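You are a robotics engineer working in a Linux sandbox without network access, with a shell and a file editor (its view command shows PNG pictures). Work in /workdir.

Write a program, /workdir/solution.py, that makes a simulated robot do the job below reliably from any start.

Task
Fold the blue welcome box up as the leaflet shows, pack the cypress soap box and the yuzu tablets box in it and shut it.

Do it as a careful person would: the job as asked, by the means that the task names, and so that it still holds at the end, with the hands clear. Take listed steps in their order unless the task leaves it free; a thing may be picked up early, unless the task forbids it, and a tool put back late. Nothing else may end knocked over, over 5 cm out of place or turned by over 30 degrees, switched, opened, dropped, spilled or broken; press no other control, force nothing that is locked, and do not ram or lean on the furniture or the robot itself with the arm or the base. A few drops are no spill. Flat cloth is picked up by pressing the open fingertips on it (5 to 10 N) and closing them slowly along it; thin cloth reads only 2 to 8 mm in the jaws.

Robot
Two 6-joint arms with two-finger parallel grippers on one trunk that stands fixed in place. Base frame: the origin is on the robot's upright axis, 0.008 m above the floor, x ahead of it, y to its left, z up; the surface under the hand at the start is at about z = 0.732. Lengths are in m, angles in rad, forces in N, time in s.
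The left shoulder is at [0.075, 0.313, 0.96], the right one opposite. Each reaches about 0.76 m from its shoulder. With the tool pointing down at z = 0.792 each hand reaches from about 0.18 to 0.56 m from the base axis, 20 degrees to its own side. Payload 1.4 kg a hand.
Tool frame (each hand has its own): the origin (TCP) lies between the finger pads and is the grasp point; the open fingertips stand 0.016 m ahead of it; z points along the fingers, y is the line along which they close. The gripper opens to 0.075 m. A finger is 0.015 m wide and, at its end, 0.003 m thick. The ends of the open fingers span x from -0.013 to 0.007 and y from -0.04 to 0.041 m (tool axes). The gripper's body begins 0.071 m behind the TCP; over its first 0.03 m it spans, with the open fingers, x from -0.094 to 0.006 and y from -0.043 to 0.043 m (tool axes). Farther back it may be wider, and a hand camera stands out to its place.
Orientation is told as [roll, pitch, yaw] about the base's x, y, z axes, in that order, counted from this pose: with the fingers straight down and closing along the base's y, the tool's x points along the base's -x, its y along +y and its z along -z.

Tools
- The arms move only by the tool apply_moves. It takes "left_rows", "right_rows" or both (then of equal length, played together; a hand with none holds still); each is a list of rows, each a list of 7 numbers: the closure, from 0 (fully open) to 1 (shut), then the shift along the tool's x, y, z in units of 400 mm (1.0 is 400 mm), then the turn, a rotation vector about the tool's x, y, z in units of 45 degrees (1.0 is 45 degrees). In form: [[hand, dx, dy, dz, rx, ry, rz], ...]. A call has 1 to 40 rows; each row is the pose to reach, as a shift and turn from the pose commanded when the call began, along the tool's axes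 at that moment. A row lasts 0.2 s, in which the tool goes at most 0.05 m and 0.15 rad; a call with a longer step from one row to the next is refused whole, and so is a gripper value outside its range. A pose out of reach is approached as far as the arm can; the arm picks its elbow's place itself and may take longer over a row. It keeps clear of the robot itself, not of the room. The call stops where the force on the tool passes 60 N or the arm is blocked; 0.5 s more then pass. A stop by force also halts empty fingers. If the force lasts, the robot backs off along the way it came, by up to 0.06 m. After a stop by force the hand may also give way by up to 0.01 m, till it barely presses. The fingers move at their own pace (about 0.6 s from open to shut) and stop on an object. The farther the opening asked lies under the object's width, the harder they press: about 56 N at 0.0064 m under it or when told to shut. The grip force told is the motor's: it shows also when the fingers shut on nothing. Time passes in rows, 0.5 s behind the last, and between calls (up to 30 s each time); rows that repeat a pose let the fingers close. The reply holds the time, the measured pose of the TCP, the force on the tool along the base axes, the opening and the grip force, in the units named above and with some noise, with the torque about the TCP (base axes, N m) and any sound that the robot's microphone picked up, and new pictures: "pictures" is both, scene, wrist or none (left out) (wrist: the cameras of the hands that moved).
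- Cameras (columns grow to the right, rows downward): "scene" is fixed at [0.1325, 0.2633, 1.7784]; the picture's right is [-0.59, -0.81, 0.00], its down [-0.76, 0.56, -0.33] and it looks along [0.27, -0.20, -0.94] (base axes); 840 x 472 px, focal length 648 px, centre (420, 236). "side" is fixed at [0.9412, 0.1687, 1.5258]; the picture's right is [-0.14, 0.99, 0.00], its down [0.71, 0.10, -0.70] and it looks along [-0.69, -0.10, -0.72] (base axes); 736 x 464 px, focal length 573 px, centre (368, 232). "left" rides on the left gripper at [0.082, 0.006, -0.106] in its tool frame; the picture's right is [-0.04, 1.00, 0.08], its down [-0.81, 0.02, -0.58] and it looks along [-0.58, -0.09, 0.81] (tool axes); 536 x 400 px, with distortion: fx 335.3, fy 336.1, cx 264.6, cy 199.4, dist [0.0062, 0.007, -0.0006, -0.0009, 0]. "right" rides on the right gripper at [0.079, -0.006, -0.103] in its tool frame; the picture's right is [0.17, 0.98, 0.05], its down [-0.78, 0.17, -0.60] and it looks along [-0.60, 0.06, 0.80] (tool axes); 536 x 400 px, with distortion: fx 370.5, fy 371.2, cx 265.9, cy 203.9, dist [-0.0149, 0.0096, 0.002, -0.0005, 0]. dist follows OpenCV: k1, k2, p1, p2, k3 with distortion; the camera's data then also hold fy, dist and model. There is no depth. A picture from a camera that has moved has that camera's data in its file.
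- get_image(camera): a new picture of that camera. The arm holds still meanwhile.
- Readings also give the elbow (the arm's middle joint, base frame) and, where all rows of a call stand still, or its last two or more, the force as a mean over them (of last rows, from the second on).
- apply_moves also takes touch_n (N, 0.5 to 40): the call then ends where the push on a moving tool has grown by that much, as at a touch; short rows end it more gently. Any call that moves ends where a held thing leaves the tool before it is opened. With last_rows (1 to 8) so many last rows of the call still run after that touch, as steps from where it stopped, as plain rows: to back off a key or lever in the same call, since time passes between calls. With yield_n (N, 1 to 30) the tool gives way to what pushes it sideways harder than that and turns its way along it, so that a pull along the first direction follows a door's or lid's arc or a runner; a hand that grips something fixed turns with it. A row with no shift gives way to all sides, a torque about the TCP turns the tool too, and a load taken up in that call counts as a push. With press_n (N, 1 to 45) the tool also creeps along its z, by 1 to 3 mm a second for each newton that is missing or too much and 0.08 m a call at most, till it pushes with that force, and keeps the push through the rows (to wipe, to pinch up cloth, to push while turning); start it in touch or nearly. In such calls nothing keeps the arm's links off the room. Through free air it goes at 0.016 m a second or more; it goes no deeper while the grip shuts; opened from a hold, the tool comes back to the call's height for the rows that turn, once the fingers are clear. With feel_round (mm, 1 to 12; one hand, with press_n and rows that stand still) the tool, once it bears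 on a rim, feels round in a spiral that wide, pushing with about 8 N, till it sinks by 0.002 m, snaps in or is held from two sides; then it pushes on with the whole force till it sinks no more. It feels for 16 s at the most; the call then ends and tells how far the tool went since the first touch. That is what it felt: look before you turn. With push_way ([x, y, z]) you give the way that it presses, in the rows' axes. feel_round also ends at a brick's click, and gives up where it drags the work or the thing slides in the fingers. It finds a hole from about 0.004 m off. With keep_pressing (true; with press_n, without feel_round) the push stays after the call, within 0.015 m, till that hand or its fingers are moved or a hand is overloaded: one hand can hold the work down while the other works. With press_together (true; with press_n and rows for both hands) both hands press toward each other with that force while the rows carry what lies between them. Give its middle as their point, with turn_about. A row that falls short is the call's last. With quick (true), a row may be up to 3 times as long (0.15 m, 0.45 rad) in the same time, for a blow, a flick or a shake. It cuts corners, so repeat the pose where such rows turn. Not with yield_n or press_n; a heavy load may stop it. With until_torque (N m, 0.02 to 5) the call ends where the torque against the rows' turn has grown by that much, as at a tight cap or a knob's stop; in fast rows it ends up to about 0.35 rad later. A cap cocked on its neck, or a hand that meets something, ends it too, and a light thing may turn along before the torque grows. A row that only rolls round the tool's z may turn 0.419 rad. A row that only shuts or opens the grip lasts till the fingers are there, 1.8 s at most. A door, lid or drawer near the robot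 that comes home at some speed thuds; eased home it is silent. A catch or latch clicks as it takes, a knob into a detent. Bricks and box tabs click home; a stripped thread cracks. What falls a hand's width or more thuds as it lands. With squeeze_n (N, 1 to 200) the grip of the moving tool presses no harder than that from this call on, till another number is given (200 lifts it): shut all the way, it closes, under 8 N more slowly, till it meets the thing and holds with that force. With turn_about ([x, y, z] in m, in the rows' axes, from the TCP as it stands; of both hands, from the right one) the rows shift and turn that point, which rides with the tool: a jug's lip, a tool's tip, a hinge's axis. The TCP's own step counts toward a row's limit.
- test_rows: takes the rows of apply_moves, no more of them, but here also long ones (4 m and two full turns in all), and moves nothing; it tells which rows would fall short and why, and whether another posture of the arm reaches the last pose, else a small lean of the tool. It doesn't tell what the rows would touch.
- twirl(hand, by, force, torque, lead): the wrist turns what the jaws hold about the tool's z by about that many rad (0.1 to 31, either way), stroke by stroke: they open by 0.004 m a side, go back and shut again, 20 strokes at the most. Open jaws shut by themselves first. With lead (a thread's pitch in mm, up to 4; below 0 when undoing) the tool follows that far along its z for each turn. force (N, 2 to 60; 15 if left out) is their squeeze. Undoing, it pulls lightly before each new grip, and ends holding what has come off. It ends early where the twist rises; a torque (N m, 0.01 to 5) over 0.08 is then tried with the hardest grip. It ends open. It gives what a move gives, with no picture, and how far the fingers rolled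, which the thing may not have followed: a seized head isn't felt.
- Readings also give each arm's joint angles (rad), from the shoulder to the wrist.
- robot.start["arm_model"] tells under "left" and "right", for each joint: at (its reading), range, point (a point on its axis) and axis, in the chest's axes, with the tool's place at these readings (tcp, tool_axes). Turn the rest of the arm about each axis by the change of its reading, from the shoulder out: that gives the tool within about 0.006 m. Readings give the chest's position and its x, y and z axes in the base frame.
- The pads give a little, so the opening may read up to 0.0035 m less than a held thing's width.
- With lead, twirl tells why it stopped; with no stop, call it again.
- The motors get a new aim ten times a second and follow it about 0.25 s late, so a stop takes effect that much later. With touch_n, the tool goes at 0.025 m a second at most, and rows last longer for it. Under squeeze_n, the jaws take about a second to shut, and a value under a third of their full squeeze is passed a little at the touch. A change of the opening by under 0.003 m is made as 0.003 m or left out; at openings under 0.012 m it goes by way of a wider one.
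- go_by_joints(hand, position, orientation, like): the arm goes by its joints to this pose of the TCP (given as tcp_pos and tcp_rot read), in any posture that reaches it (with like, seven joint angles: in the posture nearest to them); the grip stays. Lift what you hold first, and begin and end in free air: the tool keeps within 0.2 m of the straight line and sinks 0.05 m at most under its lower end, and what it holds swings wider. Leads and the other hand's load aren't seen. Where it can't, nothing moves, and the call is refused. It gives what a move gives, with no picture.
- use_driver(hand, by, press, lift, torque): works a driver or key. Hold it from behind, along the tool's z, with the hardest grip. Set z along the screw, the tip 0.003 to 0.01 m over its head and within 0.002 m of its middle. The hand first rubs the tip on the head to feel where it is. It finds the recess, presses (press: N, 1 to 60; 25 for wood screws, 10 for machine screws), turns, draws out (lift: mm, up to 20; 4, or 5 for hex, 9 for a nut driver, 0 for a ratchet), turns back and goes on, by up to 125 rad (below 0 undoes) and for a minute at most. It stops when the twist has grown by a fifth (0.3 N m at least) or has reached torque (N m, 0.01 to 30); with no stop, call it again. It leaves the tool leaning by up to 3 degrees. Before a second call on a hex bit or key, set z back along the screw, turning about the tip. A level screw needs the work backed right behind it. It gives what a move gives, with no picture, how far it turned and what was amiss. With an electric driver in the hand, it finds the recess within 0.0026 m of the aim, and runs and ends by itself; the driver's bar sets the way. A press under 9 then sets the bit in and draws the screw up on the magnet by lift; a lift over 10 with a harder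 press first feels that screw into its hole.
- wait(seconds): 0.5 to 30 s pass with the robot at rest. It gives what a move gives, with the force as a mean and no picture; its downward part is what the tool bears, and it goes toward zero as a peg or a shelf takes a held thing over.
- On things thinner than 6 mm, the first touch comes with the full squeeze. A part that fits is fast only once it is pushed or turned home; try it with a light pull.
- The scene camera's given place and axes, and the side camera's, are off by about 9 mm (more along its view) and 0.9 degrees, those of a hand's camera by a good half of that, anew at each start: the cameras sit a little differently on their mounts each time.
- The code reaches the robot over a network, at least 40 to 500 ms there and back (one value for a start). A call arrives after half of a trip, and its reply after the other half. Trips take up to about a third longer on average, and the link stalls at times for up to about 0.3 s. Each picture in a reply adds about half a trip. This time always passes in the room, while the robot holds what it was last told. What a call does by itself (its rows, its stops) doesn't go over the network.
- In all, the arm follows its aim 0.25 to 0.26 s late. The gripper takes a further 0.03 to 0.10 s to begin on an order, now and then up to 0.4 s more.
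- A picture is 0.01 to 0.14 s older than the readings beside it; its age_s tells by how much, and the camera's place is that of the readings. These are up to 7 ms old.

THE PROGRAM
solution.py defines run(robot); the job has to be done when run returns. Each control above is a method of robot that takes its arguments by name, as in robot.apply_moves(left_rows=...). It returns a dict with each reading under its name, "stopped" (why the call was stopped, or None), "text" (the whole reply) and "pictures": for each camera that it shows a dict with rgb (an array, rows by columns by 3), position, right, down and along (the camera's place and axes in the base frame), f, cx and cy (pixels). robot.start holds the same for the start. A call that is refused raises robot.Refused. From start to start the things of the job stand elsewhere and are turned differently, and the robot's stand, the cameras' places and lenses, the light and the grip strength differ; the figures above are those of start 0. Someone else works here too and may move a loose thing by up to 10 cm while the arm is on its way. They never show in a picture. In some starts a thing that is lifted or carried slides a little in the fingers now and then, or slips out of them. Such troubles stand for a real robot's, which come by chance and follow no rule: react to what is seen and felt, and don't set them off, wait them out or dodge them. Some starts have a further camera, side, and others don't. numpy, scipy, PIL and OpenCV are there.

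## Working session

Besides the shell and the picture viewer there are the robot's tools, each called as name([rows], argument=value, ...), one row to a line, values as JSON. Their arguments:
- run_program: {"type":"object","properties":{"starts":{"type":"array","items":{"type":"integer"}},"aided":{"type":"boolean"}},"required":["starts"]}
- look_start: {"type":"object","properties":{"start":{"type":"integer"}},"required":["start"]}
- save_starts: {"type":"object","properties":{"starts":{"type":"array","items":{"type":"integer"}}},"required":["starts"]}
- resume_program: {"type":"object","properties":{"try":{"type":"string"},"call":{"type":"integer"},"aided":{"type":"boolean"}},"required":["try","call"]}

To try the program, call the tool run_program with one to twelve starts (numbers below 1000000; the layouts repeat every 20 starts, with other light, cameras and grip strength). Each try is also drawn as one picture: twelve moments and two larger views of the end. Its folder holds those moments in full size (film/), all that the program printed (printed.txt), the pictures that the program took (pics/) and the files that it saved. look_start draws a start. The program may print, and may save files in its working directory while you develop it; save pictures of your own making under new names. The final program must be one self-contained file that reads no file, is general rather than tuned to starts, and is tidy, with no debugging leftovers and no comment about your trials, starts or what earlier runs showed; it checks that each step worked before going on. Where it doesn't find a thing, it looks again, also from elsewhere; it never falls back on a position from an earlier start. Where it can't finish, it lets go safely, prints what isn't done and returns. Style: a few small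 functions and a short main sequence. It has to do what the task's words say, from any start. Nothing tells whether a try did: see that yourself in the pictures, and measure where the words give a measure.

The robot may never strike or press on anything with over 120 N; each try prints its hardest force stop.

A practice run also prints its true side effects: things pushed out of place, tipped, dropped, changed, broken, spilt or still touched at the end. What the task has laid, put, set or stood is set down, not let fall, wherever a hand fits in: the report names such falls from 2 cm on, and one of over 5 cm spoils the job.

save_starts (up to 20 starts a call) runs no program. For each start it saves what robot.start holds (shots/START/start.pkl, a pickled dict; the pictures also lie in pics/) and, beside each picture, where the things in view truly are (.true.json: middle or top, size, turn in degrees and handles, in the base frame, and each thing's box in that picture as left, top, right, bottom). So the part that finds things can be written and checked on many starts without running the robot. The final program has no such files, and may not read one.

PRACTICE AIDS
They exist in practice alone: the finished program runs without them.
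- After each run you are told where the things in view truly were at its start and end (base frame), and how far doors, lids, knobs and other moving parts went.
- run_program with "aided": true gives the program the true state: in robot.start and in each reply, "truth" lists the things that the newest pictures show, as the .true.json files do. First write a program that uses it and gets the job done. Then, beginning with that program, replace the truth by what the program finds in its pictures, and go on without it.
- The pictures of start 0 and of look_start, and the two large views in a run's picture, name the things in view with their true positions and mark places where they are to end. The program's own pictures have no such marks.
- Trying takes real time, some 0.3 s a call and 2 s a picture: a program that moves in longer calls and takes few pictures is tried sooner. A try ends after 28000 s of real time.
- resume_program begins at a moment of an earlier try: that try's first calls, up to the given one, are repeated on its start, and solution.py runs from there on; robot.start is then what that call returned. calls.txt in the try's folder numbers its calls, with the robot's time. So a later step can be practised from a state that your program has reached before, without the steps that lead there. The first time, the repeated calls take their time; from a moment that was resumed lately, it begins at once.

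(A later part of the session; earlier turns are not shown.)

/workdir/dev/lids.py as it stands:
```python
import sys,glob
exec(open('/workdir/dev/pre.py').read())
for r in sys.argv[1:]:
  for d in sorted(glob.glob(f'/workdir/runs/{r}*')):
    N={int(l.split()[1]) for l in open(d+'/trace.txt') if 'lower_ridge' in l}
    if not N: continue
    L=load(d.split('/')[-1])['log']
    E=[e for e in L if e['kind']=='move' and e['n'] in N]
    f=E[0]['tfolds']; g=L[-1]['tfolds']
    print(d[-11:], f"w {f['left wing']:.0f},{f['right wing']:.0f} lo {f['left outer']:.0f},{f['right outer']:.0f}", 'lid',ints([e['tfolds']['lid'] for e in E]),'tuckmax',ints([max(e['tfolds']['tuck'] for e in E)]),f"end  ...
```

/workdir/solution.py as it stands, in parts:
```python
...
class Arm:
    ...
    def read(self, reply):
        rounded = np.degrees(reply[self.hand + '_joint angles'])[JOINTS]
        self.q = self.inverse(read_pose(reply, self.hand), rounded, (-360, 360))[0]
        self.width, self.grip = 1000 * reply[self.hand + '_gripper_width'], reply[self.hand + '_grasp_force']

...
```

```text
truly, at the end (base frame, m): blue welcome box middle [0.37, -0.005, 0.746], turned -87.0 degrees; cypress soap box middle [0.382, -0.003, 0.757], turned -86.0 degrees; blue welcome box inside top [0.374, -0.005, 0.747], turned -87.0 degrees; yuzu tablets box middle [0.385, -0.006, 0.774], turned 94.0 degrees; blue welcome box right wall top middle [0.375, -0.096, 0.804], turned to 92.3 degrees (shut 90.0, open 0.0); blue welcome box left wall top middle [0.365, 0.085, 0.804], turned to 94.2 degrees (shut 90.0, open 0.0); blue welcome box right outer wall middle [0.375, -0.099, 0.775], turned to 89.5 degrees (shut 90.0, open 0.0); blue welcome box left front ear middle [0.335, 0.083, 0.774], turned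 to 89.4 degrees (shut 90.0, open 0.0); blue welcome box right inner wall middle [0.374, -0.092, 0.776], turned to 87.0 degrees (shut 90.0, open 0.0); blue welcome box right lid wing middle [0.375, -0.086, 0.781], turned to 93.7 degrees (shut 90.0, open 0.0); blue welcome box left outer wall middle [0.364, 0.088, 0.775], turned to 89.5 degrees (shut 90.0, open 0.0); blue welcome box left inner wall middle [0.365, 0.081, 0.775], turned to 85.1 degrees (shut 90.0, open 0.0); blue welcome box left lid wing middle [0.366, 0.075, 0.781], turned to 92.6 degrees (shut 90.0, open 0.0); blue welcome box right back ear middle [0.403, -0.094, 0.773], turned to 89.5 degrees (shut 90.0, open 0.0); blue welcome box left back ear middle [0.393, 0.086, 0.773], turned to 89.5 degrees (shut 90.0, open 0.0); blue welcome box front wall middle [0.318, -0.008, 0.775], turned to 89.2 degrees (shut 90.0, open 0.0)
truly, parts that move: blue welcome box left front ear turns from 90 (shut) to 0 (open) degrees: -0 at the start, -22 to 150.1 on the way, 89.4 at the end; blue welcome box left wall top turns from 90 (shut) to 0 (open) degrees: -0 at the start, -0 to 99.4 on the way, 94.2 at the end; blue welcome box left inner wall turns from 90 (shut) to 0 (open) degrees: -0 at the start, -0 to 111 on the way, 85.1 at the end; blue welcome box left outer wall turns from 90 (shut) to 0 (open) degrees: -0 at the start, -0 to 90.4 on the way, 89.5 at the end; blue welcome box front wall turns from 90 (shut) to 0 (open) degrees: 0 at the start, 0 to 146 on the way, 89.2 at the end; blue welcome box left back ear turns from 90 (shut) to 0 (open) degrees: 0 at the start, -15 to 147.7 on the way, 89.5 at the end; blue welcome box back wall turns from 90 (shut) to 0 (open) degrees: -0 at the start, -0 to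 143.3 on the way, 91.2 at the end; blue welcome box right front ear turns from 90 (shut) to 0 (open) degrees: -0 at the start, -22 to 149.6 on the way, 89.4 at the end
DONE 2058 s

start 330: the program ran to its end; ended at 1186 s after 631 calls; force stops 0; side effects: none; picture: runs/118_start330/film.png
truly, at the start (base frame, m): blue welcome box middle [0.394, 0.13, 0.739], turned -95.0 degrees; cypress soap box middle [0.581, -0.092, 0.746], turned 88.0 degrees; blue welcome box inside top [0.398, 0.13, 0.74], turned -95.0 degrees; yuzu tablets box middle [0.56, 0.368, 0.745], turned 99.0 degrees; blue welcome box left front ear middle [0.326, 0.249, 0.739], turned to -0.0 degrees (shut 90.0, open 0.0); blue welcome box left wall top middle [0.408, 0.284, 0.739], turned to -0.0 degrees (shut 90.0, open 0.0); blue welcome box left inner wall middle [0.411, 0.316, 0.739], turned to -0.0 degrees (shut 90.0, open 0.0); blue welcome box left outer wall middle [0.405, 0.252, 0.739], turned to -0.0 degrees (shut 90.0, open 0.0); blue welcome box front wall middle [0.314, 0.137, 0.739], turned to 0.0 degrees (shut 90.0, open 0.0); blue welcome box left back ear middle [0.483, 0.235, 0.739], turned to 0.0 degrees (shut 90.0, open 0.0); blue welcome box back wall middle [0.475, 0.123, 0.739], turned to -0.0 degrees (shut 90.0, open 0.0); blue welcome box left lid wing middle [0.563, 0.218, 0.739], turned to 0.0 degrees (shut 90.0, open 0.0); blue welcome box right front ear middle [0.305, 0.025, 0.739], turned to -0.0 degrees (shut 90.0, open 0.0); blue welcome box right outer wall middle [0.383, 0.008, 0.739], turned to -0.0 degrees (shut 90.0, open 0.0); blue welcome box lid middle [0.553, 0.115, 0.739], turned to -0.0 degrees (shut 90.0, open 0.0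); blue welcome box right inner wall middle [0.377, -0.055, 0.739], turned to -0.0 degrees (shut 90.0, open 0.0)
truly, at the end (base frame, m): blue welcome box middle [0.379, 0.034, 0.739], turned -90.0 degrees; cypress soap box middle [0.393, 0.036, 0.749], turned 90.0 degrees; yuzu tablets box middle [0.391, 0.032, 0.765], turned 90.0 degrees; blue welcome box left wall top middle [0.379, 0.124, 0.797], turned to 94.1 degrees (shut 90.0, open 0.0); blue welcome box left front ear middle [0.349, 0.124, 0.767], turned to 89.4 degrees (shut 90.0, open 0.0); blue welcome box left outer wall middle [0.379, 0.127, 0.768], turned to 89.5 degrees (shut 90.0, open 0.0); blue welcome box left lid wing middle [0.38, 0.115, 0.773], turned to 92.0 degrees (shut 90.0, open 0.0); blue welcome box left inner wall middle [0.379, 0.12, 0.768], turned to 85.1 degrees (shut 90.0, open 0.0); blue welcome box right wall top middle [0.378, -0.057, 0.797], turned to 93.3 degrees (shut 90.0, open 0.0); blue welcome box right front ear middle [0.349, -0.057, 0.767], turned to 89.4 degrees (shut 90.0, open 0.0); blue welcome box left back ear middle [0.407, 0.124, 0.766], turned to 89.4 degrees (shut 90.0, open 0.0); blue welcome box right outer wall middle [0.378, -0.06, 0.768], turned to 89.5 degrees (shut 90.0, open 0.0); blue welcome box right inner wall middle [0.378, -0.053, 0.768], turned to 86.0 degrees (shut 90.0, open 0.0); blue welcome box right lid wing middle [0.379, -0.048, 0.773], turned to 91.9 degrees (shut 90.0, open 0.0); blue welcome box right back ear middle [0.407, -0.057, 0.766], turned to 89.5 degrees (shut 90.0, open 0.0); blue welcome box front wall middle [0.327, 0.034, 0.768], turned to 89.3 degrees (shut 90.0, open 0.0)
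truly, parts that move: blue welcome box left front ear turns from 90 (shut) to 0 (open) degrees: -0 at the start, -23 to 148.3 on the way, 89.4 at the end; blue welcome box left wall top turns from 90 (shut) to 0 (open) degrees: -0 at the start, -0 to 99.5 on the way, 94.1 at the end; blue welcome box left inner wall turns from 90 (shut) to 0 (open) degrees: -0 at the start, -0 to 109.6 on the way, 85.1 at the end; blue welcome box left outer wall turns from 90 (shut) to 0 (open) degrees: -0 at the start, -0 to 90.4 on the way, 89.5 at the end; blue welcome box front wall turns from 90 (shut) to 0 (open) degrees: 0 at the start, 0 to 146.4 on the way, 89.3 at the end; blue welcome box left back ear turns from 90 (shut) to 0 (open) degrees: 0 at the start, -26.4 to 148.8 on the way, 89.4 at the end; blue welcome box back wall turns from 90 (shut) to 0 (open) degrees: -0 at the start, -0 to 147.3 on the way, 91.1 at the end; blue welcome box left lid wing turns from 90 (shut) to 0 (open) degrees: 0 at the start, 0 to 160.3 on the way, 92 at the end
DONE 1941 s
```

```bash
cd /workdir && cat src/*.py > solution.py && python3 dev/sum.py 118 | cut -c1-900; python3 dev/lids.py 118
```

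```text
118_start302 set_aside slide pry=6 112:pry=18 back=45 pry=6 143:pry=8 153:pry=18 back=77 front=86 press=84 ear=84 ear=86 ear=84 ear=86 roll=77 [306 ! draw_down+8 right hand : row 2 (row 2: robot's body; short by 0.007 m and 0.017 rad)] [307 ! draw_down+8 right hand : row 1 (row 1: robot's body; short by 0.017 m and 0.052 rad)] seat=95 [320 ! draw_down+8 right hand : row 2 (row 2: robot's body; short by 0.006 m and 0.017 rad)] [321 ! draw_down+8 right hand : row 1 (row 1: robot's body; short by 0.016 m and 0.052 rad)] roll=78 [344 e-1,1,0 lo69-35] [355 ! draw_down+8 left hand : row 2 (row 2: robot's body; short by 0.012 m and 0.035 rad)] [356 ! draw_down+8 left hand : row 1 (row 1: robot's body; short by 0.013 m and 0.035 rad)] seat=93 put_in put_in wing=93 wing=94 close_lid=91 [611 DONE]
118_start303 set_aside slide pry=17 slide back=37 slide pry=16 back=76 front=83 press=81 ear=85 ear=89 ear=86 ear=87 roll=81 seat=93 roll=82 seat=95 put_in put_in wing=92 wing=90 close_lid=87 [572 DONE]
118_start306 set_aside slide pry=18 back=42 [123 ! hold+4 right hand : row 6 (row 6: robot's body; short by 0.004 m and 0.017 rad)] slide [157 e-12,-1,0 ] 157:slide [179 e-5,-1,0 ] 179:slide [191 e-9,-1,0 ] pry=15 back=77 front=85 press=87 ear=85 ear=87 ear=86 ear=87 roll=82 [344 ! draw_down+8 right hand : row 2 (row 2: robot's body; short by 0.005 m and 0.017 rad)] seat=92 roll=81 [373 e1,0,0 lo70-36] [384 ! draw_down+8 left hand : row 2 (row 2: robot's body; short by 0.011 m and 0.035 rad)] seat=92 put_in put_in wing=93 wing=92 close_lid=91 [688 DONE]
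118_start308 slide pry=16 slide back=44 slide pry=14 back=77 front=78 press=86 press=83 ear=84 ear=88 slide ear=85 ear=89 roll=85 seat=93 roll=81 [364 ! draw_down+8 left hand : row 1 (row 1: robot's body; short by 0.004 m and 0.017 rad)] seat=92 put_in put_in wing=91 wing=91 close_lid=88 [567 DONE]
118_start310 set_aside slide pry=16 slide back=43 slide pry=11 160:pry=18 slide back=76 front=80 press=85 press=81 ear=86 ear=86 slide ear=84 ear=88 roll=93 [364 ! draw_down+8 right hand : row 2 (row 2: robot's body; short by 0.004 m and 0.017 rad)] seat=93 roll=81 seat=95 put_in put_in wing=90 wing=92 close_lid=92 [649 DONE]
118_start311 set_aside slide pry=16 back=44 [114 ! hold+4 right hand : row 8 (row 8: robot's body; short by 0.006 m and 0.017 rad)] slide pry=14 back=77 front=84 press=83 ear=85 ear=84 ear=87 ear=84 roll=93 [291 e1,3,1 ro66-35] seat=93 roll=91 seat=93 put_in put_in wing=92 wing=92 close_lid=92 [654 DONE]
118_start312 set_aside slide 96:slide pry=16 back=44 [121 ! hold+4 right hand : row 7 (row 7: robot's body; short by 0.006 m and 0.017 rad)] slide pry=16 back=76 front=85 press=84 ear=85 ear=86 ear=86 ear=87 roll=88 seat=93 roll=89 seat=92 put_in put_in wing=92 wing=92 close_lid=91 [544 DONE]
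118_start313 set_aside slide pry=17 back=42 slide pry=14 back=77 front=84 press=84 ear=83 ear=87 ear=86 ear=84 roll=83 seat=92 roll=93 [487 e1,-2,0 lo69-35] seat=93 put_in put_in wing=92 wing=94 close_lid=91 [796 DONE]
118_start317 slide pry=15 back=45 slide pry=14 back=76 front=84 press=83 ear=84 ear=87 ear=86 ear=86 roll=86 seat=93 roll=85 [310 e0,-3,-1 lo69-36] seat=92 put_in put_in wing=94 wing=92 close_lid=92 [521 DONE]
118_start318 slide pry=17 back=43 slide pry=12 129:pry=18 back=77 front=87 press=85 ear=85 ear=86 ear=86 ear=88 roll=85 seat=93 roll=80 [324 ! draw_down+8 left hand : row 1 (row 1: robot's body; short by 0.008 m and 0.017 rad)] seat=93 put_in put_in [371 TROUBLE a small box is no longer where it was] 383:put_in wing=92 wing=93 close_lid=91 [526 DONE]
118_start319 set_aside slide pry=6 166:pry=18 back=45 slide pry=7 211:pry=17 back=77 front=86 press=84 ear=85 ear=86 ear=84 ear=86 roll=74 [353 e0,1,0 ro67-39] [364 ! draw_down+8 right hand : row 2 (row 2: robot's body; short by 0.003 m and 0.017 rad)] [365 ! draw_down+8 right hand : row 1 (row 1: robot's body; short by 0.016 m and 0.052 rad)] seat=93 roll=77 [411 ! draw_down+8 left hand : row 2 (row 2: robot's body; short by 0.004 m and 0.017 rad)] [412 ! draw_down+8 left hand : row 1 (row 1: robot's body; short by 0.016 m and 0.052 rad)] seat=94 [425 ! draw_down+8 left hand : row 2 (row 2: robot's body; short by 0.007 m and 0.017 rad)] put_in put_in wing=93 wing=94 close_lid=91 [621 DONE]
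118_start330 [57 spot 1.21@562,348 e1,2,2 | 0.48@578,-112 e0,-2,1] set_aside slide 102:slide 115:slide pry=18 back=42 slide pry=13 173:pry=19 back=77 front=86 press=86 ear=85 ear=85 ear=85 ear=89 roll=86 seat=94 roll=76 [354 e1,-1,1 lo70-37] [365 ! draw_down+8 left hand : row 2 (row 2: robot's body; short by 0.014 m and 0.035 rad)] [366 ! draw_down+8 left hand : row 1 (row 1: robot's body; short by 0.013 m and 0.035 rad)] seat=95 [379 ! draw_down+8 left hand : row 2 (row 2: robot's body; short by 0.01 m and 0.035 rad)] [380 ! draw_down+8 left hand : row 1 (row 1: robot's body; short by 0.012 m and 0.035 rad)] put_in put_in wing=92 wing=92 close_lid=92 [631 DONE]
18_start302 w 93,94 lo 90,90 lid 12,21,27,29,35,37,41,45,49,54,58,65 tuckmax 124 end 91.4 w 93,94
18_start303 w 92,90 lo 90,90 lid 10,16,24,31,34,40,44,51,58,62,66 tuckmax 116 end 87.3 w 92,90
18_start306 w 93,92 lo 90,90 lid 12,18,28,33,36,42,44,49,55,60,57,61,66 tuckmax 126 end 91.4 w 93,92
18_start308 w 91,91 lo 90,90 lid 12,19,28,35,39,43,47,54,60,59,63,67 tuckmax 123 end 88.5 w 91,91
18_start310 w 90,92 lo 90,90 lid 13,22,30,36,40,45,51,58,60,60,64,69 tuckmax 107 end 91.5 w 90,92
18_start311 w 92,91 lo 90,90 lid 11,20,29,34,38,44,49,56,62,68 tuckmax 117 end 91.5 w 92,91
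18_start312 w 92,92 lo 90,90 lid 10,16,25,32,37,40,47,51,56,58,59,64,67 tuckmax 127 end 91.3 w 92,92
18_start313 w 92,94 lo 90,90 lid 11,16,27,32,38,42,39,44,49,53,56,60,66 tuckmax 127 end 91.3 w 92,94
18_start317 w 94,92 lo 90,90 lid 12,20,29,34,38,43,48,55,61,67,70 tuckmax 115 end 91.5 w 94,92
18_start318 w 92,93 lo 90,90 lid 11,16,27,32,35,40,45,52,57,62,66 tuckmax 118 end 91.4 w 92,93
18_start319 w 93,94 lo 90,90 lid 14,23,33,37,40,43,46,49,52,54,57,62,68 tuckmax 127 end 91.4 w 93,94
18_start330 w 92,92 lo 90,90 lid 10,16,25,30,35,39,45,52,57,62,64,67 tuckmax 118 end 91.5 w 92,92
```

```bash
cd /workdir && cat src/*.py | cmp - solution.py && echo same && cp solution.py keep/sol_119.py && wc -l solution.py && python3 -c "import ast;ast.parse(open('solution.py').read())" && grep -n -i -E "truth|open\(|pickle|debug|start [0-9]|run [0-9]|TODO" solution.py | head -20
```

```text
same
1548 solution.py
```

run_program(starts=[400,401,402,403,404,405,406,407,408,409,410,411])

```text
start 400: the program ran to its end; ended at 2393 s after 1054 calls; force stops 0; side effects: none; picture: runs/119_start400/film.png
truly, at the start (base frame, m): blue welcome box middle [0.265, -0.015, 0.734], turned -92.0 degrees; cypress soap box middle [0.455, -0.228, 0.741], turned -89.0 degrees; blue welcome box inside top [0.269, -0.015, 0.735], turned -92.0 degrees; yuzu tablets box middle [0.445, 0.401, 0.741], turned -53.0 degrees; blue welcome box right back ear middle [0.341, -0.13, 0.734], turned to 0.0 degrees (shut 90.0, open 0.0); blue welcome box back wall middle [0.346, -0.017, 0.734], turned to -0.0 degrees (shut 90.0, open 0.0); blue welcome box right outer wall middle [0.262, -0.138, 0.734], turned to -0.0 degrees (shut 90.0, open 0.0); blue welcome box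 left back ear middle [0.348, 0.095, 0.734], turned to 0.0 degrees (shut 90.0, open 0.0); blue welcome box right wall top middle [0.261, -0.17, 0.734], turned to -0.0 degrees (shut 90.0, open 0.0); blue welcome box right lid wing middle [0.422, -0.123, 0.734], turned to 0.0 degrees (shut 90.0, open 0.0); blue welcome box left inner wall middle [0.271, 0.171, 0.734], turned to -0.0 degrees (shut 90.0, open 0.0); blue welcome box left lid wing middle [0.428, 0.083, 0.734], turned to 0.0 degrees (shut 90.0, open 0.0); blue welcome box left wall top middle [0.27, 0.14, 0.734], turned to -0.0 degrees (shut 90.0, open 0.0); blue welcome box lid middle [0.425, -0.02, 0.734], turned to -0.0 degrees (shut 90.0, open 0.0); blue welcome box right inner wall middle [0.26, -0.201, 0.734], turned to -0.0 degrees (shut 90.0, open 0.0); blue welcome box right front ear middle [0.183, -0.125, 0.734], turned to -0.0 degrees (shut 90.0, open 0.0)
truly, at the end (base frame, m): blue welcome box middle [0.51, 0.007, 0.807], turned -88.0 degrees; cypress soap box middle [0.432, 0.013, 0.755], turned 92.0 degrees; blue welcome box inside top [0.507, 0.007, 0.81], turned -88.0 degrees; yuzu tablets box middle [0.414, 0.014, 0.754], turned -91.0 degrees; blue welcome box right lid wing middle [0.409, -0.079, 0.775], turned to 91.4 degrees (shut 90.0, open 0.0); blue welcome box left lid wing middle [0.402, 0.084, 0.775], turned to 92.6 degrees (shut 90.0, open 0.0); blue welcome box left back ear middle [0.468, 0.096, 0.818], turned to 89.4 degrees (shut 90.0, open 0.0); blue welcome box right back ear middle [0.476, -0.084, 0.818], turned to 89.4 degrees (shut 90.0, open 0.0); blue welcome box left wall top middle [0.457, 0.095, 0.778], turned to 93.6 degrees (shut 90.0, open 0.0); blue welcome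 box right wall top middle [0.465, -0.085, 0.777], turned to 92.9 degrees (shut 90.0, open 0.0); blue welcome box left outer wall middle [0.481, 0.1, 0.792], turned to 89.5 degrees (shut 90.0, open 0.0); blue welcome box left inner wall middle [0.482, 0.093, 0.792], turned to 85.7 degrees (shut 90.0, open 0.0); blue welcome box right outer wall middle [0.489, -0.087, 0.792], turned to 89.5 degrees (shut 90.0, open 0.0); blue welcome box lid middle [0.394, 0.002, 0.792], turned to 4.0 degrees (shut 90.0, open 0.0); blue welcome box right inner wall middle [0.489, -0.08, 0.792], turned to 86.4 degrees (shut 90.0, open 0.0); blue welcome box tuck flap middle [0.333, 0.0, 0.748], turned to -0.7 degrees (shut 90.0, open 0.0)
truly, parts that move: blue welcome box right back ear turns from 90 (shut) to 0 (open) degrees: 0 at the start, -3.1 to 150 on the way, 89.4 at the end; blue welcome box back wall turns from 90 (shut) to 0 (open) degrees: -0 at the start, -0 to 137.1 on the way, 90.5 at the end; blue welcome box right outer wall turns from 90 (shut) to 0 (open) degrees: -0 at the start, -2.9 to 90.1 on the way, 89.5 at the end; blue welcome box left back ear turns from 90 (shut) to 0 (open) degrees: 0 at the start, -3.1 to 148.4 on the way, 89.4 at the end; blue welcome box right wall top turns from 90 (shut) to 0 (open) degrees: -0 at the start, -0.5 to 98.5 on the way, 92.9 at the end; blue welcome box right lid wing turns from 90 (shut) to 0 (open) degrees: 0 at the start, -0.2 to 159 on the way, 91.4 at the end; blue welcome box left inner wall turns from 90 (shut) to 0 (open) degrees: -0 at the start, -0 to 102.7 on the way, 85.7 at the end; blue welcome box left lid wing turns from 90 (shut) to 0 (open) degrees: 0 at the start, -0.2 to 160.8 on the way, 92.6 at the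 end
The box is folded, packed and shut.

start 401: the program ran to its end; ended at 1137 s after 602 calls; force stops 0; side effects: none; picture: runs/119_start401/film.png
truly, at the start (base frame, m): blue welcome box middle [0.379, -0.088, 0.733], turned -105.0 degrees; cypress soap box middle [0.518, -0.433, 0.742], turned 79.0 degrees; blue welcome box inside top [0.382, -0.089, 0.735], turned -105.0 degrees; yuzu tablets box middle [0.606, 0.207, 0.741], turned -7.0 degrees; blue welcome box right inner wall middle [0.33, -0.267, 0.733], turned to -0.0 degrees (shut 90.0, open 0.0); blue welcome box right wall top middle [0.338, -0.237, 0.733], turned to -0.0 degrees (shut 90.0, open 0.0); blue welcome box right outer wall middle [0.346, -0.206, 0.733], turned to -0.0 degrees (shut 90.0, open 0.0); blue pyjama top middle [0.74, 0.499, 0.766], its own corners (two of the hem, then the upper outer ends) [[0.758, 0.399, 0.735], [0.774, 0.49, 0.733], [0.821, 0.557, 0.736], [0.641, 0.479, 0.733]], the middle of its top edge [0.713, 0.599, 0.743], 23% lying open; blue welcome box right front ear middle [0.273, -0.175, 0.733], turned to -0.0 degrees (shut 90.0, open 0.0); blue welcome box left inner wall middle [0.427, 0.092, 0.733], turned to -0.0 degrees (shut 90.0, open 0.0); blue welcome box right back ear middle [0.425, -0.217, 0.733], turned to 0.0 degrees (shut 90.0, open 0.0)
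truly, at the end (base frame, m): blue welcome box middle [0.381, 0.003, 0.733], turned -88.0 degrees; cypress soap box middle [0.392, 0.004, 0.745], turned 91.0 degrees; blue welcome box inside top [0.385, 0.003, 0.735], turned -88.0 degrees; yuzu tablets box middle [0.394, 0.001, 0.763], turned -88.0 degrees; blue welcome box left wall top middle [0.378, 0.093, 0.791], turned to 92.2 degrees (shut 90.0, open 0.0); blue welcome box right wall top middle [0.384, -0.087, 0.791], turned to 93.3 degrees (shut 90.0, open 0.0); blue welcome box right front ear middle [0.355, -0.088, 0.761], turned to 89.4 degrees (shut 90.0, open 0.0); blue welcome box left front ear middle [0.348, 0.092, 0.761], turned to 89.4 degrees (shut 90.0, open 0.0); blue welcome box left outer wall middle [0.377, 0.096, 0.763], turned to 89.5 degrees (shut 90.0, open 0.0); blue welcome box right outer wall middle [0.384, -0.091, 0.763], turned to 89.5 degrees (shut 90.0, open 0.0); blue welcome box left inner wall middle [0.378, 0.089, 0.763], turned to 87.1 degrees (shut 90.0, open 0.0); blue welcome box left lid wing middle [0.379, 0.084, 0.768], turned to 91.4 degrees (shut 90.0, open 0.0); blue welcome box right inner wall middle [0.384, -0.084, 0.763], turned to 86.0 degrees (shut 90.0, open 0.0); blue welcome box right lid wing middle [0.385, -0.078, 0.768], turned to 92.6 degrees (shut 90.0, open 0.0); blue welcome box left back ear middle [0.406, 0.094, 0.761], turned to 89.5 degrees (shut 90.0, open 0.0); blue welcome box right back ear middle [0.413, -0.086, 0.761], turned to 89.5 degrees (shut 90.0, open 0.0)
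truly, parts that move: blue welcome box right inner wall turns from 90 (shut) to 0 (open) degrees: -0 at the start, -0 to 110.8 on the way, 86 at the end; blue welcome box right wall top turns from 90 (shut) to 0 (open) degrees: -0 at the start, -0.5 to 98.8 on the way, 93.3 at the end; blue welcome box right outer wall turns from 90 (shut) to 0 (open) degrees: -0 at the start, -0 to 90.4 on the way, 89.5 at the end; blue welcome box right front ear turns from 90 (shut) to 0 (open) degrees: -0 at the start, -22.6 to 150.7 on the way, 89.4 at the end; blue welcome box left inner wall turns from 90 (shut) to 0 (open) degrees: -0 at the start, -0 to 111.4 on the way, 87.1 at the end; blue welcome box right back ear turns from 90 (shut) to 0 (open) degrees: 0 at the start, -22.8 to 149.6 on the way, 89.5 at the end; blue welcome box left wall top turns from 90 (shut) to 0 (open) degrees: -0 at the start, -0 to 99.5 on the way, 92.2 at the end; blue welcome box left outer wall turns from 90 (shut) to 0 (open) degrees: -0 at the start, -0 to 90.5 on the way, 89.5 at the end
The box is folded, packed and shut.

start 402: the program ran to its end; ended at 1085 s after 566 calls; force stops 0; side effects: none; picture: runs/119_start402/film.png
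truly, at the start (base frame, m): blue welcome box middle [0.424, -0.014, 0.733], turned -55.0 degrees; cypress soap box middle [0.575, -0.233, 0.741], turned -16.0 degrees; blue welcome box inside top [0.428, -0.012, 0.735], turned -55.0 degrees; yuzu tablets box middle [0.501, 0.308, 0.739], turned 144.0 degrees; blue welcome box right front ear middle [0.423, -0.151, 0.733], turned to -0.0 degrees (shut 90.0, open 0.0); blue welcome box left inner wall middle [0.318, 0.139, 0.733], turned to -0.0 degrees (shut 90.0, open 0.0); blue welcome box left wall top middle [0.336, 0.114, 0.733], turned to -0.0 degrees (shut 90.0, open 0.0); blue welcome box left outer wall middle [0.355, 0.087, 0.733], turned to -0.0 degrees (shut 90.0, open 0.0); blue welcome box left front ear middle [0.295, 0.034, 0.733], turned to -0.0 degrees (shut 90.0, open 0.0); blue welcome box front wall middle [0.358, -0.059, 0.733], turned to 0.0 degrees (shut 90.0, open 0.0); blue welcome box right outer wall middle [0.494, -0.115, 0.733], turned to -0.0 degrees (shut 90.0, open 0.0); blue welcome box right wall top middle [0.512, -0.141, 0.733], turned to -0.0 degrees (shut 90.0, open 0.0); blue welcome box left back ear middle [0.425, 0.124, 0.733], turned to 0.0 degrees (shut 90.0, open 0.0); blue welcome box right inner wall middle [0.53, -0.167, 0.733], turned to -0.0 degrees (shut 90.0, open 0.0); blue welcome box left lid wing middle [0.497, 0.162, 0.733], turned to 0.0 degrees (shut 90.0, open 0.0); blue welcome box right back ear middle [0.553, -0.061, 0.733], turned to 0.0 degrees (shut 90.0, open 0.0)
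truly, at the end (base frame, m): blue welcome box middle [0.375, 0.01, 0.733], turned -88.0 degrees; cypress soap box middle [0.387, 0.009, 0.744], turned 93.0 degrees; yuzu tablets box middle [0.391, 0.008, 0.761], turned 93.0 degrees; blue welcome box left wall top middle [0.372, 0.1, 0.791], turned to 94.2 degrees (shut 90.0, open 0.0); blue welcome box left front ear middle [0.342, 0.099, 0.761], turned to 89.4 degrees (shut 90.0, open 0.0); blue welcome box right wall top middle [0.379, -0.08, 0.791], turned to 93.1 degrees (shut 90.0, open 0.0); blue welcome box left outer wall middle [0.372, 0.103, 0.762], turned to 89.5 degrees (shut 90.0, open 0.0); blue welcome box left inner wall middle [0.372, 0.096, 0.763], turned to 85.1 degrees (shut 90.0, open 0.0); blue welcome box left lid wing middle [0.373, 0.091, 0.768], turned to 92.0 degrees (shut 90.0, open 0.0); blue welcome box right outer wall middle [0.379, -0.084, 0.762], turned to 89.5 degrees (shut 90.0, open 0.0); blue welcome box right lid wing middle [0.38, -0.072, 0.768], turned to 89.6 degrees (shut 90.0, open 0.0); blue welcome box right inner wall middle [0.379, -0.076, 0.763], turned to 86.2 degrees (shut 90.0, open 0.0); blue welcome box left back ear middle [0.4, 0.101, 0.76], turned to 89.5 degrees (shut 90.0, open 0.0); blue welcome box right back ear middle [0.408, -0.079, 0.76], turned to 89.5 degrees (shut 90.0, open 0.0); blue welcome box lid middle [0.376, 0.01, 0.789], turned to 91.5 degrees (shut 90.0, open 0.0); blue welcome box front wall middle [0.324, 0.008, 0.762], turned to 89.3 degrees (shut 90.0, open 0.0)
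truly, parts that move: blue welcome box right front ear turns from 90 (shut) to 0 (open) degrees: -0 at the start, -15.6 to 151.6 on the way, 89.4 at the end; blue welcome box left inner wall turns from 90 (shut) to 0 (open) degrees: -0 at the start, -0 to 110.6 on the way, 85.1 at the end; blue welcome box left wall top turns from 90 (shut) to 0 (open) degrees: -0 at the start, -0 to 99.6 on the way, 94.2 at the end; blue welcome box left outer wall turns from 90 (shut) to 0 (open) degrees: -0 at the start, -0 to 90.5 on the way, 89.5 at the end; blue welcome box left front ear turns from 90 (shut) to 0 (open) degrees: -0 at the start, -15.6 to 150.3 on the way, 89.4 at the end; blue welcome box front wall turns from 90 (shut) to 0 (open) degrees: 0 at the start, 0 to 143.8 on the way, 89.3 at the end; blue welcome box right outer wall turns from 90 (shut) to 0 (open) degrees: -0 at the start, -0 to 90.4 on the way, 89.5 at the end; blue welcome box right wall top turns from 90 (shut) to 0 (open) degrees: -0 at the start, -0.6 to 96.8 on the way, 93.1 at the end
The box is folded, packed and shut.

start 403: the program ran to its end; ended at 1179 s after 607 calls; force stops 0; side effects: none; picture: runs/119_start403/film.png
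truly, at the start (base frame, m): blue welcome box middle [0.312, 0.087, 0.739], turned -86.0 degrees; cypress soap box middle [0.396, -0.213, 0.747], turned 151.0 degrees; blue welcome box inside top [0.316, 0.087, 0.74], turned -86.0 degrees; yuzu tablets box middle [0.488, 0.367, 0.745], turned -16.0 degrees; blue welcome box left wall top middle [0.302, 0.241, 0.739], turned to -0.0 degrees (shut 90.0, open 0.0); blue welcome box left outer wall middle [0.305, 0.209, 0.739], turned to -0.0 degrees (shut 90.0, open 0.0); blue welcome box left inner wall middle [0.3, 0.273, 0.739], turned to -0.0 degrees (shut 90.0, open 0.0); blue welcome box left back ear middle [0.384, 0.204, 0.739], turned to 0.0 degrees (shut 90.0, open 0.0); blue welcome box left front ear middle [0.226, 0.194, 0.739], turned to -0.0 degrees (shut 90.0, open 0.0); blue welcome box left lid wing middle [0.465, 0.2, 0.739], turned to 0.0 degrees (shut 90.0, open 0.0); blue welcome box back wall middle [0.393, 0.092, 0.739], turned to -0.0 degrees (shut 90.0, open 0.0); blue welcome box front wall middle [0.232, 0.081, 0.739], turned to 0.0 degrees (shut 90.0, open 0.0); blue welcome box lid middle [0.471, 0.097, 0.739], turned to -0.0 degrees (shut 90.0, open 0.0); blue welcome box tuck flap middle [0.547, 0.101, 0.739], turned to -0.0 degrees (shut 90.0, open 0.0); blue welcome box right back ear middle [0.398, -0.021, 0.739], turned to 0.0 degrees (shut 90.0, open 0.0); blue welcome box right outer wall middle [0.32, -0.036, 0.739], turned to -0.0 degrees (shut 90.0, open 0.0)
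truly, at the end (base frame, m): blue welcome box middle [0.382, -0.016, 0.739], turned -88.0 degrees; cypress soap box middle [0.396, -0.015, 0.75], turned -88.0 degrees; blue welcome box inside top [0.386, -0.016, 0.74], turned -88.0 degrees; yuzu tablets box middle [0.393, -0.022, 0.767], turned -90.0 degrees; blue welcome box right wall top middle [0.385, -0.106, 0.796], turned to 92.1 degrees (shut 90.0, open 0.0); blue welcome box right front ear middle [0.356, -0.107, 0.766], turned to 89.4 degrees (shut 90.0, open 0.0); blue welcome box left wall top middle [0.38, 0.074, 0.796], turned to 92.9 degrees (shut 90.0, open 0.0); blue welcome box left front ear middle [0.35, 0.073, 0.766], turned to 89.4 degrees (shut 90.0, open 0.0); blue welcome box right outer wall middle [0.385, -0.109, 0.768], turned to 89.5 degrees (shut 90.0, open 0.0); blue welcome box right lid wing middle [0.386, -0.097, 0.773], turned to 91.3 degrees (shut 90.0, open 0.0); blue welcome box right inner wall middle [0.385, -0.102, 0.768], turned to 87.1 degrees (shut 90.0, open 0.0); blue welcome box left outer wall middle [0.379, 0.078, 0.768], turned to 89.5 degrees (shut 90.0, open 0.0); blue welcome box left inner wall middle [0.38, 0.071, 0.768], turned to 86.4 degrees (shut 90.0, open 0.0); blue welcome box left lid wing middle [0.381, 0.065, 0.773], turned to 92.6 degrees (shut 90.0, open 0.0); blue welcome box right back ear middle [0.413, -0.105, 0.766], turned to 89.5 degrees (shut 90.0, open 0.0); blue welcome box left back ear middle [0.408, 0.075, 0.766], turned to 89.4 degrees (shut 90.0, open 0.0)
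truly, parts that move: blue welcome box left wall top turns from 90 (shut) to 0 (open) degrees: -0 at the start, -0 to 99.6 on the way, 92.9 at the end; blue welcome box left outer wall turns from 90 (shut) to 0 (open) degrees: -0 at the start, -0 to 90.5 on the way, 89.5 at the end; blue welcome box left inner wall turns from 90 (shut) to 0 (open) degrees: -0 at the start, -0 to 110.6 on the way, 86.4 at the end; blue welcome box left back ear turns from 90 (shut) to 0 (open) degrees: 0 at the start, -7.8 to 149.7 on the way, 89.4 at the end; blue welcome box left front ear turns from 90 (shut) to 0 (open) degrees: -0 at the start, -10.8 to 149.5 on the way, 89.4 at the end; blue welcome box left lid wing turns from 90 (shut) to 0 (open) degrees: 0 at the start, 0 to 161.6 on the way, 92.6 at the end; blue welcome box back wall turns from 90 (shut) to 0 (open) degrees: -0 at the start, -0 to 140.9 on the way, 91.1 at the end; blue welcome box front wall turns from 90 (shut) to 0 (open) degrees: 0 at the start, 0 to 142.9 on the way, 89.3 at the end
The box is folded, packed and shut.

start 404: the program ran to its end; ended at 1162 s after 553 calls; force stops 0; side effects: none; picture: runs/119_start404/film.png
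truly, at the start (base frame, m): blue welcome box middle [0.308, -0.063, 0.748], turned -111.0 degrees; cypress soap box middle [0.447, -0.425, 0.757], turned -121.0 degrees; blue welcome box inside top [0.312, -0.065, 0.75], turned -111.0 degrees; yuzu tablets box middle [0.563, 0.277, 0.754], turned -95.0 degrees; blue welcome box right back ear middle [0.342, -0.196, 0.748], turned to 0.0 degrees (shut 90.0, open 0.0); blue welcome box right lid wing middle [0.421, -0.216, 0.748], turned to 0.0 degrees (shut 90.0, open 0.0); blue welcome box right outer wall middle [0.265, -0.178, 0.748], turned to -0.0 degrees (shut 90.0, open 0.0); blue welcome box right wall top middle [0.253, -0.208, 0.748], turned to -0.0 degrees (shut 90.0, open 0.0); blue welcome box right inner wall middle [0.242, -0.238, 0.748], turned to -0.0 degrees (shut 90.0, open 0.0); blue welcome box back wall middle [0.383, -0.092, 0.748], turned to -0.0 degrees (shut 90.0, open 0.0); blue welcome box lid middle [0.457, -0.119, 0.748], turned to -0.0 degrees (shut 90.0, open 0.0); blue welcome box right front ear middle [0.194, -0.141, 0.748], turned to -0.0 degrees (shut 90.0, open 0.0); blue welcome box tuck flap middle [0.528, -0.146, 0.748], turned to -0.0 degrees (shut 90.0, open 0.0); blue welcome box front wall middle [0.233, -0.035, 0.748], turned to 0.0 degrees (shut 90.0, open 0.0); blue welcome box left back ear middle [0.421, 0.014, 0.748], turned to 0.0 degrees (shut 90.0, open 0.0); blue welcome box left lid wing middle [0.494, -0.023, 0.748], turned to 0.0 degrees (shut 90.0, open 0.0)
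truly, at the end (base frame, m): blue welcome box middle [0.387, -0.008, 0.748], turned -89.0 degrees; cypress soap box middle [0.399, -0.011, 0.76], turned -90.0 degrees; blue welcome box inside top [0.391, -0.008, 0.75], turned -89.0 degrees; yuzu tablets box middle [0.405, -0.012, 0.777], turned 90.0 degrees; blue welcome box right wall top middle [0.387, -0.098, 0.806], turned to 90.9 degrees (shut 90.0, open 0.0); blue welcome box left wall top middle [0.386, 0.082, 0.806], turned to 92.4 degrees (shut 90.0, open 0.0); blue welcome box right front ear middle [0.358, -0.098, 0.776], turned to 89.4 degrees (shut 90.0, open 0.0); blue welcome box left front ear middle [0.356, 0.082, 0.776], turned to 89.4 degrees (shut 90.0, open 0.0); blue welcome box right outer wall middle [0.388, -0.102, 0.778], turned to 89.5 degrees (shut 90.0, open 0.0); blue welcome box left outer wall middle [0.386, 0.086, 0.778], turned to 89.5 degrees (shut 90.0, open 0.0); blue welcome box right inner wall middle [0.387, -0.094, 0.778], turned to 88.4 degrees (shut 90.0, open 0.0); blue welcome box right lid wing middle [0.389, -0.089, 0.783], turned to 93.1 degrees (shut 90.0, open 0.0); blue welcome box left inner wall middle [0.386, 0.078, 0.778], turned to 86.9 degrees (shut 90.0, open 0.0); blue welcome box left lid wing middle [0.387, 0.073, 0.783], turned to 91.6 degrees (shut 90.0, open 0.0); blue welcome box right back ear middle [0.416, -0.098, 0.776], turned to 89.4 degrees (shut 90.0, open 0.0); blue welcome box left back ear middle [0.414, 0.082, 0.776], turned to 89.5 degrees (shut 90.0, open 0.0)
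truly, parts that move: blue welcome box right back ear turns from 90 (shut) to 0 (open) degrees: 0 at the start, -10.5 to 151.4 on the way, 89.4 at the end; blue welcome box right lid wing turns from 90 (shut) to 0 (open) degrees: 0 at the start, -0.6 to 161.8 on the way, 93.1 at the end; blue welcome box right outer wall turns from 90 (shut) to 0 (open) degrees: -0 at the start, -0.8 to 90.4 on the way, 89.5 at the end; blue welcome box right wall top turns from 90 (shut) to 0 (open) degrees: -0 at the start, -0.5 to 91.3 on the way, 90.9 at the end; blue welcome box right inner wall turns from 90 (shut) to 0 (open) degrees: -0 at the start, -0.2 to 110.8 on the way, 88.4 at the end; blue welcome box back wall turns from 90 (shut) to 0 (open) degrees: -0 at the start, -0 to 141.1 on the way, 91.1 at the end; blue welcome box lid turns from 90 (shut) to 0 (open) degrees: -0 at the start, -8.8 to 91.5 on the way, 91.5 at the end; blue welcome box right front ear turns from 90 (shut) to 0 (open) degrees: -0 at the start, -24.6 to 148.7 on the way, 89.4 at the end
The box is folded, packed and shut.

start 405: the program ran to its end; ended at 1138 s after 588 calls; force stops 0; side effects: none; picture: runs/119_start405/film.png
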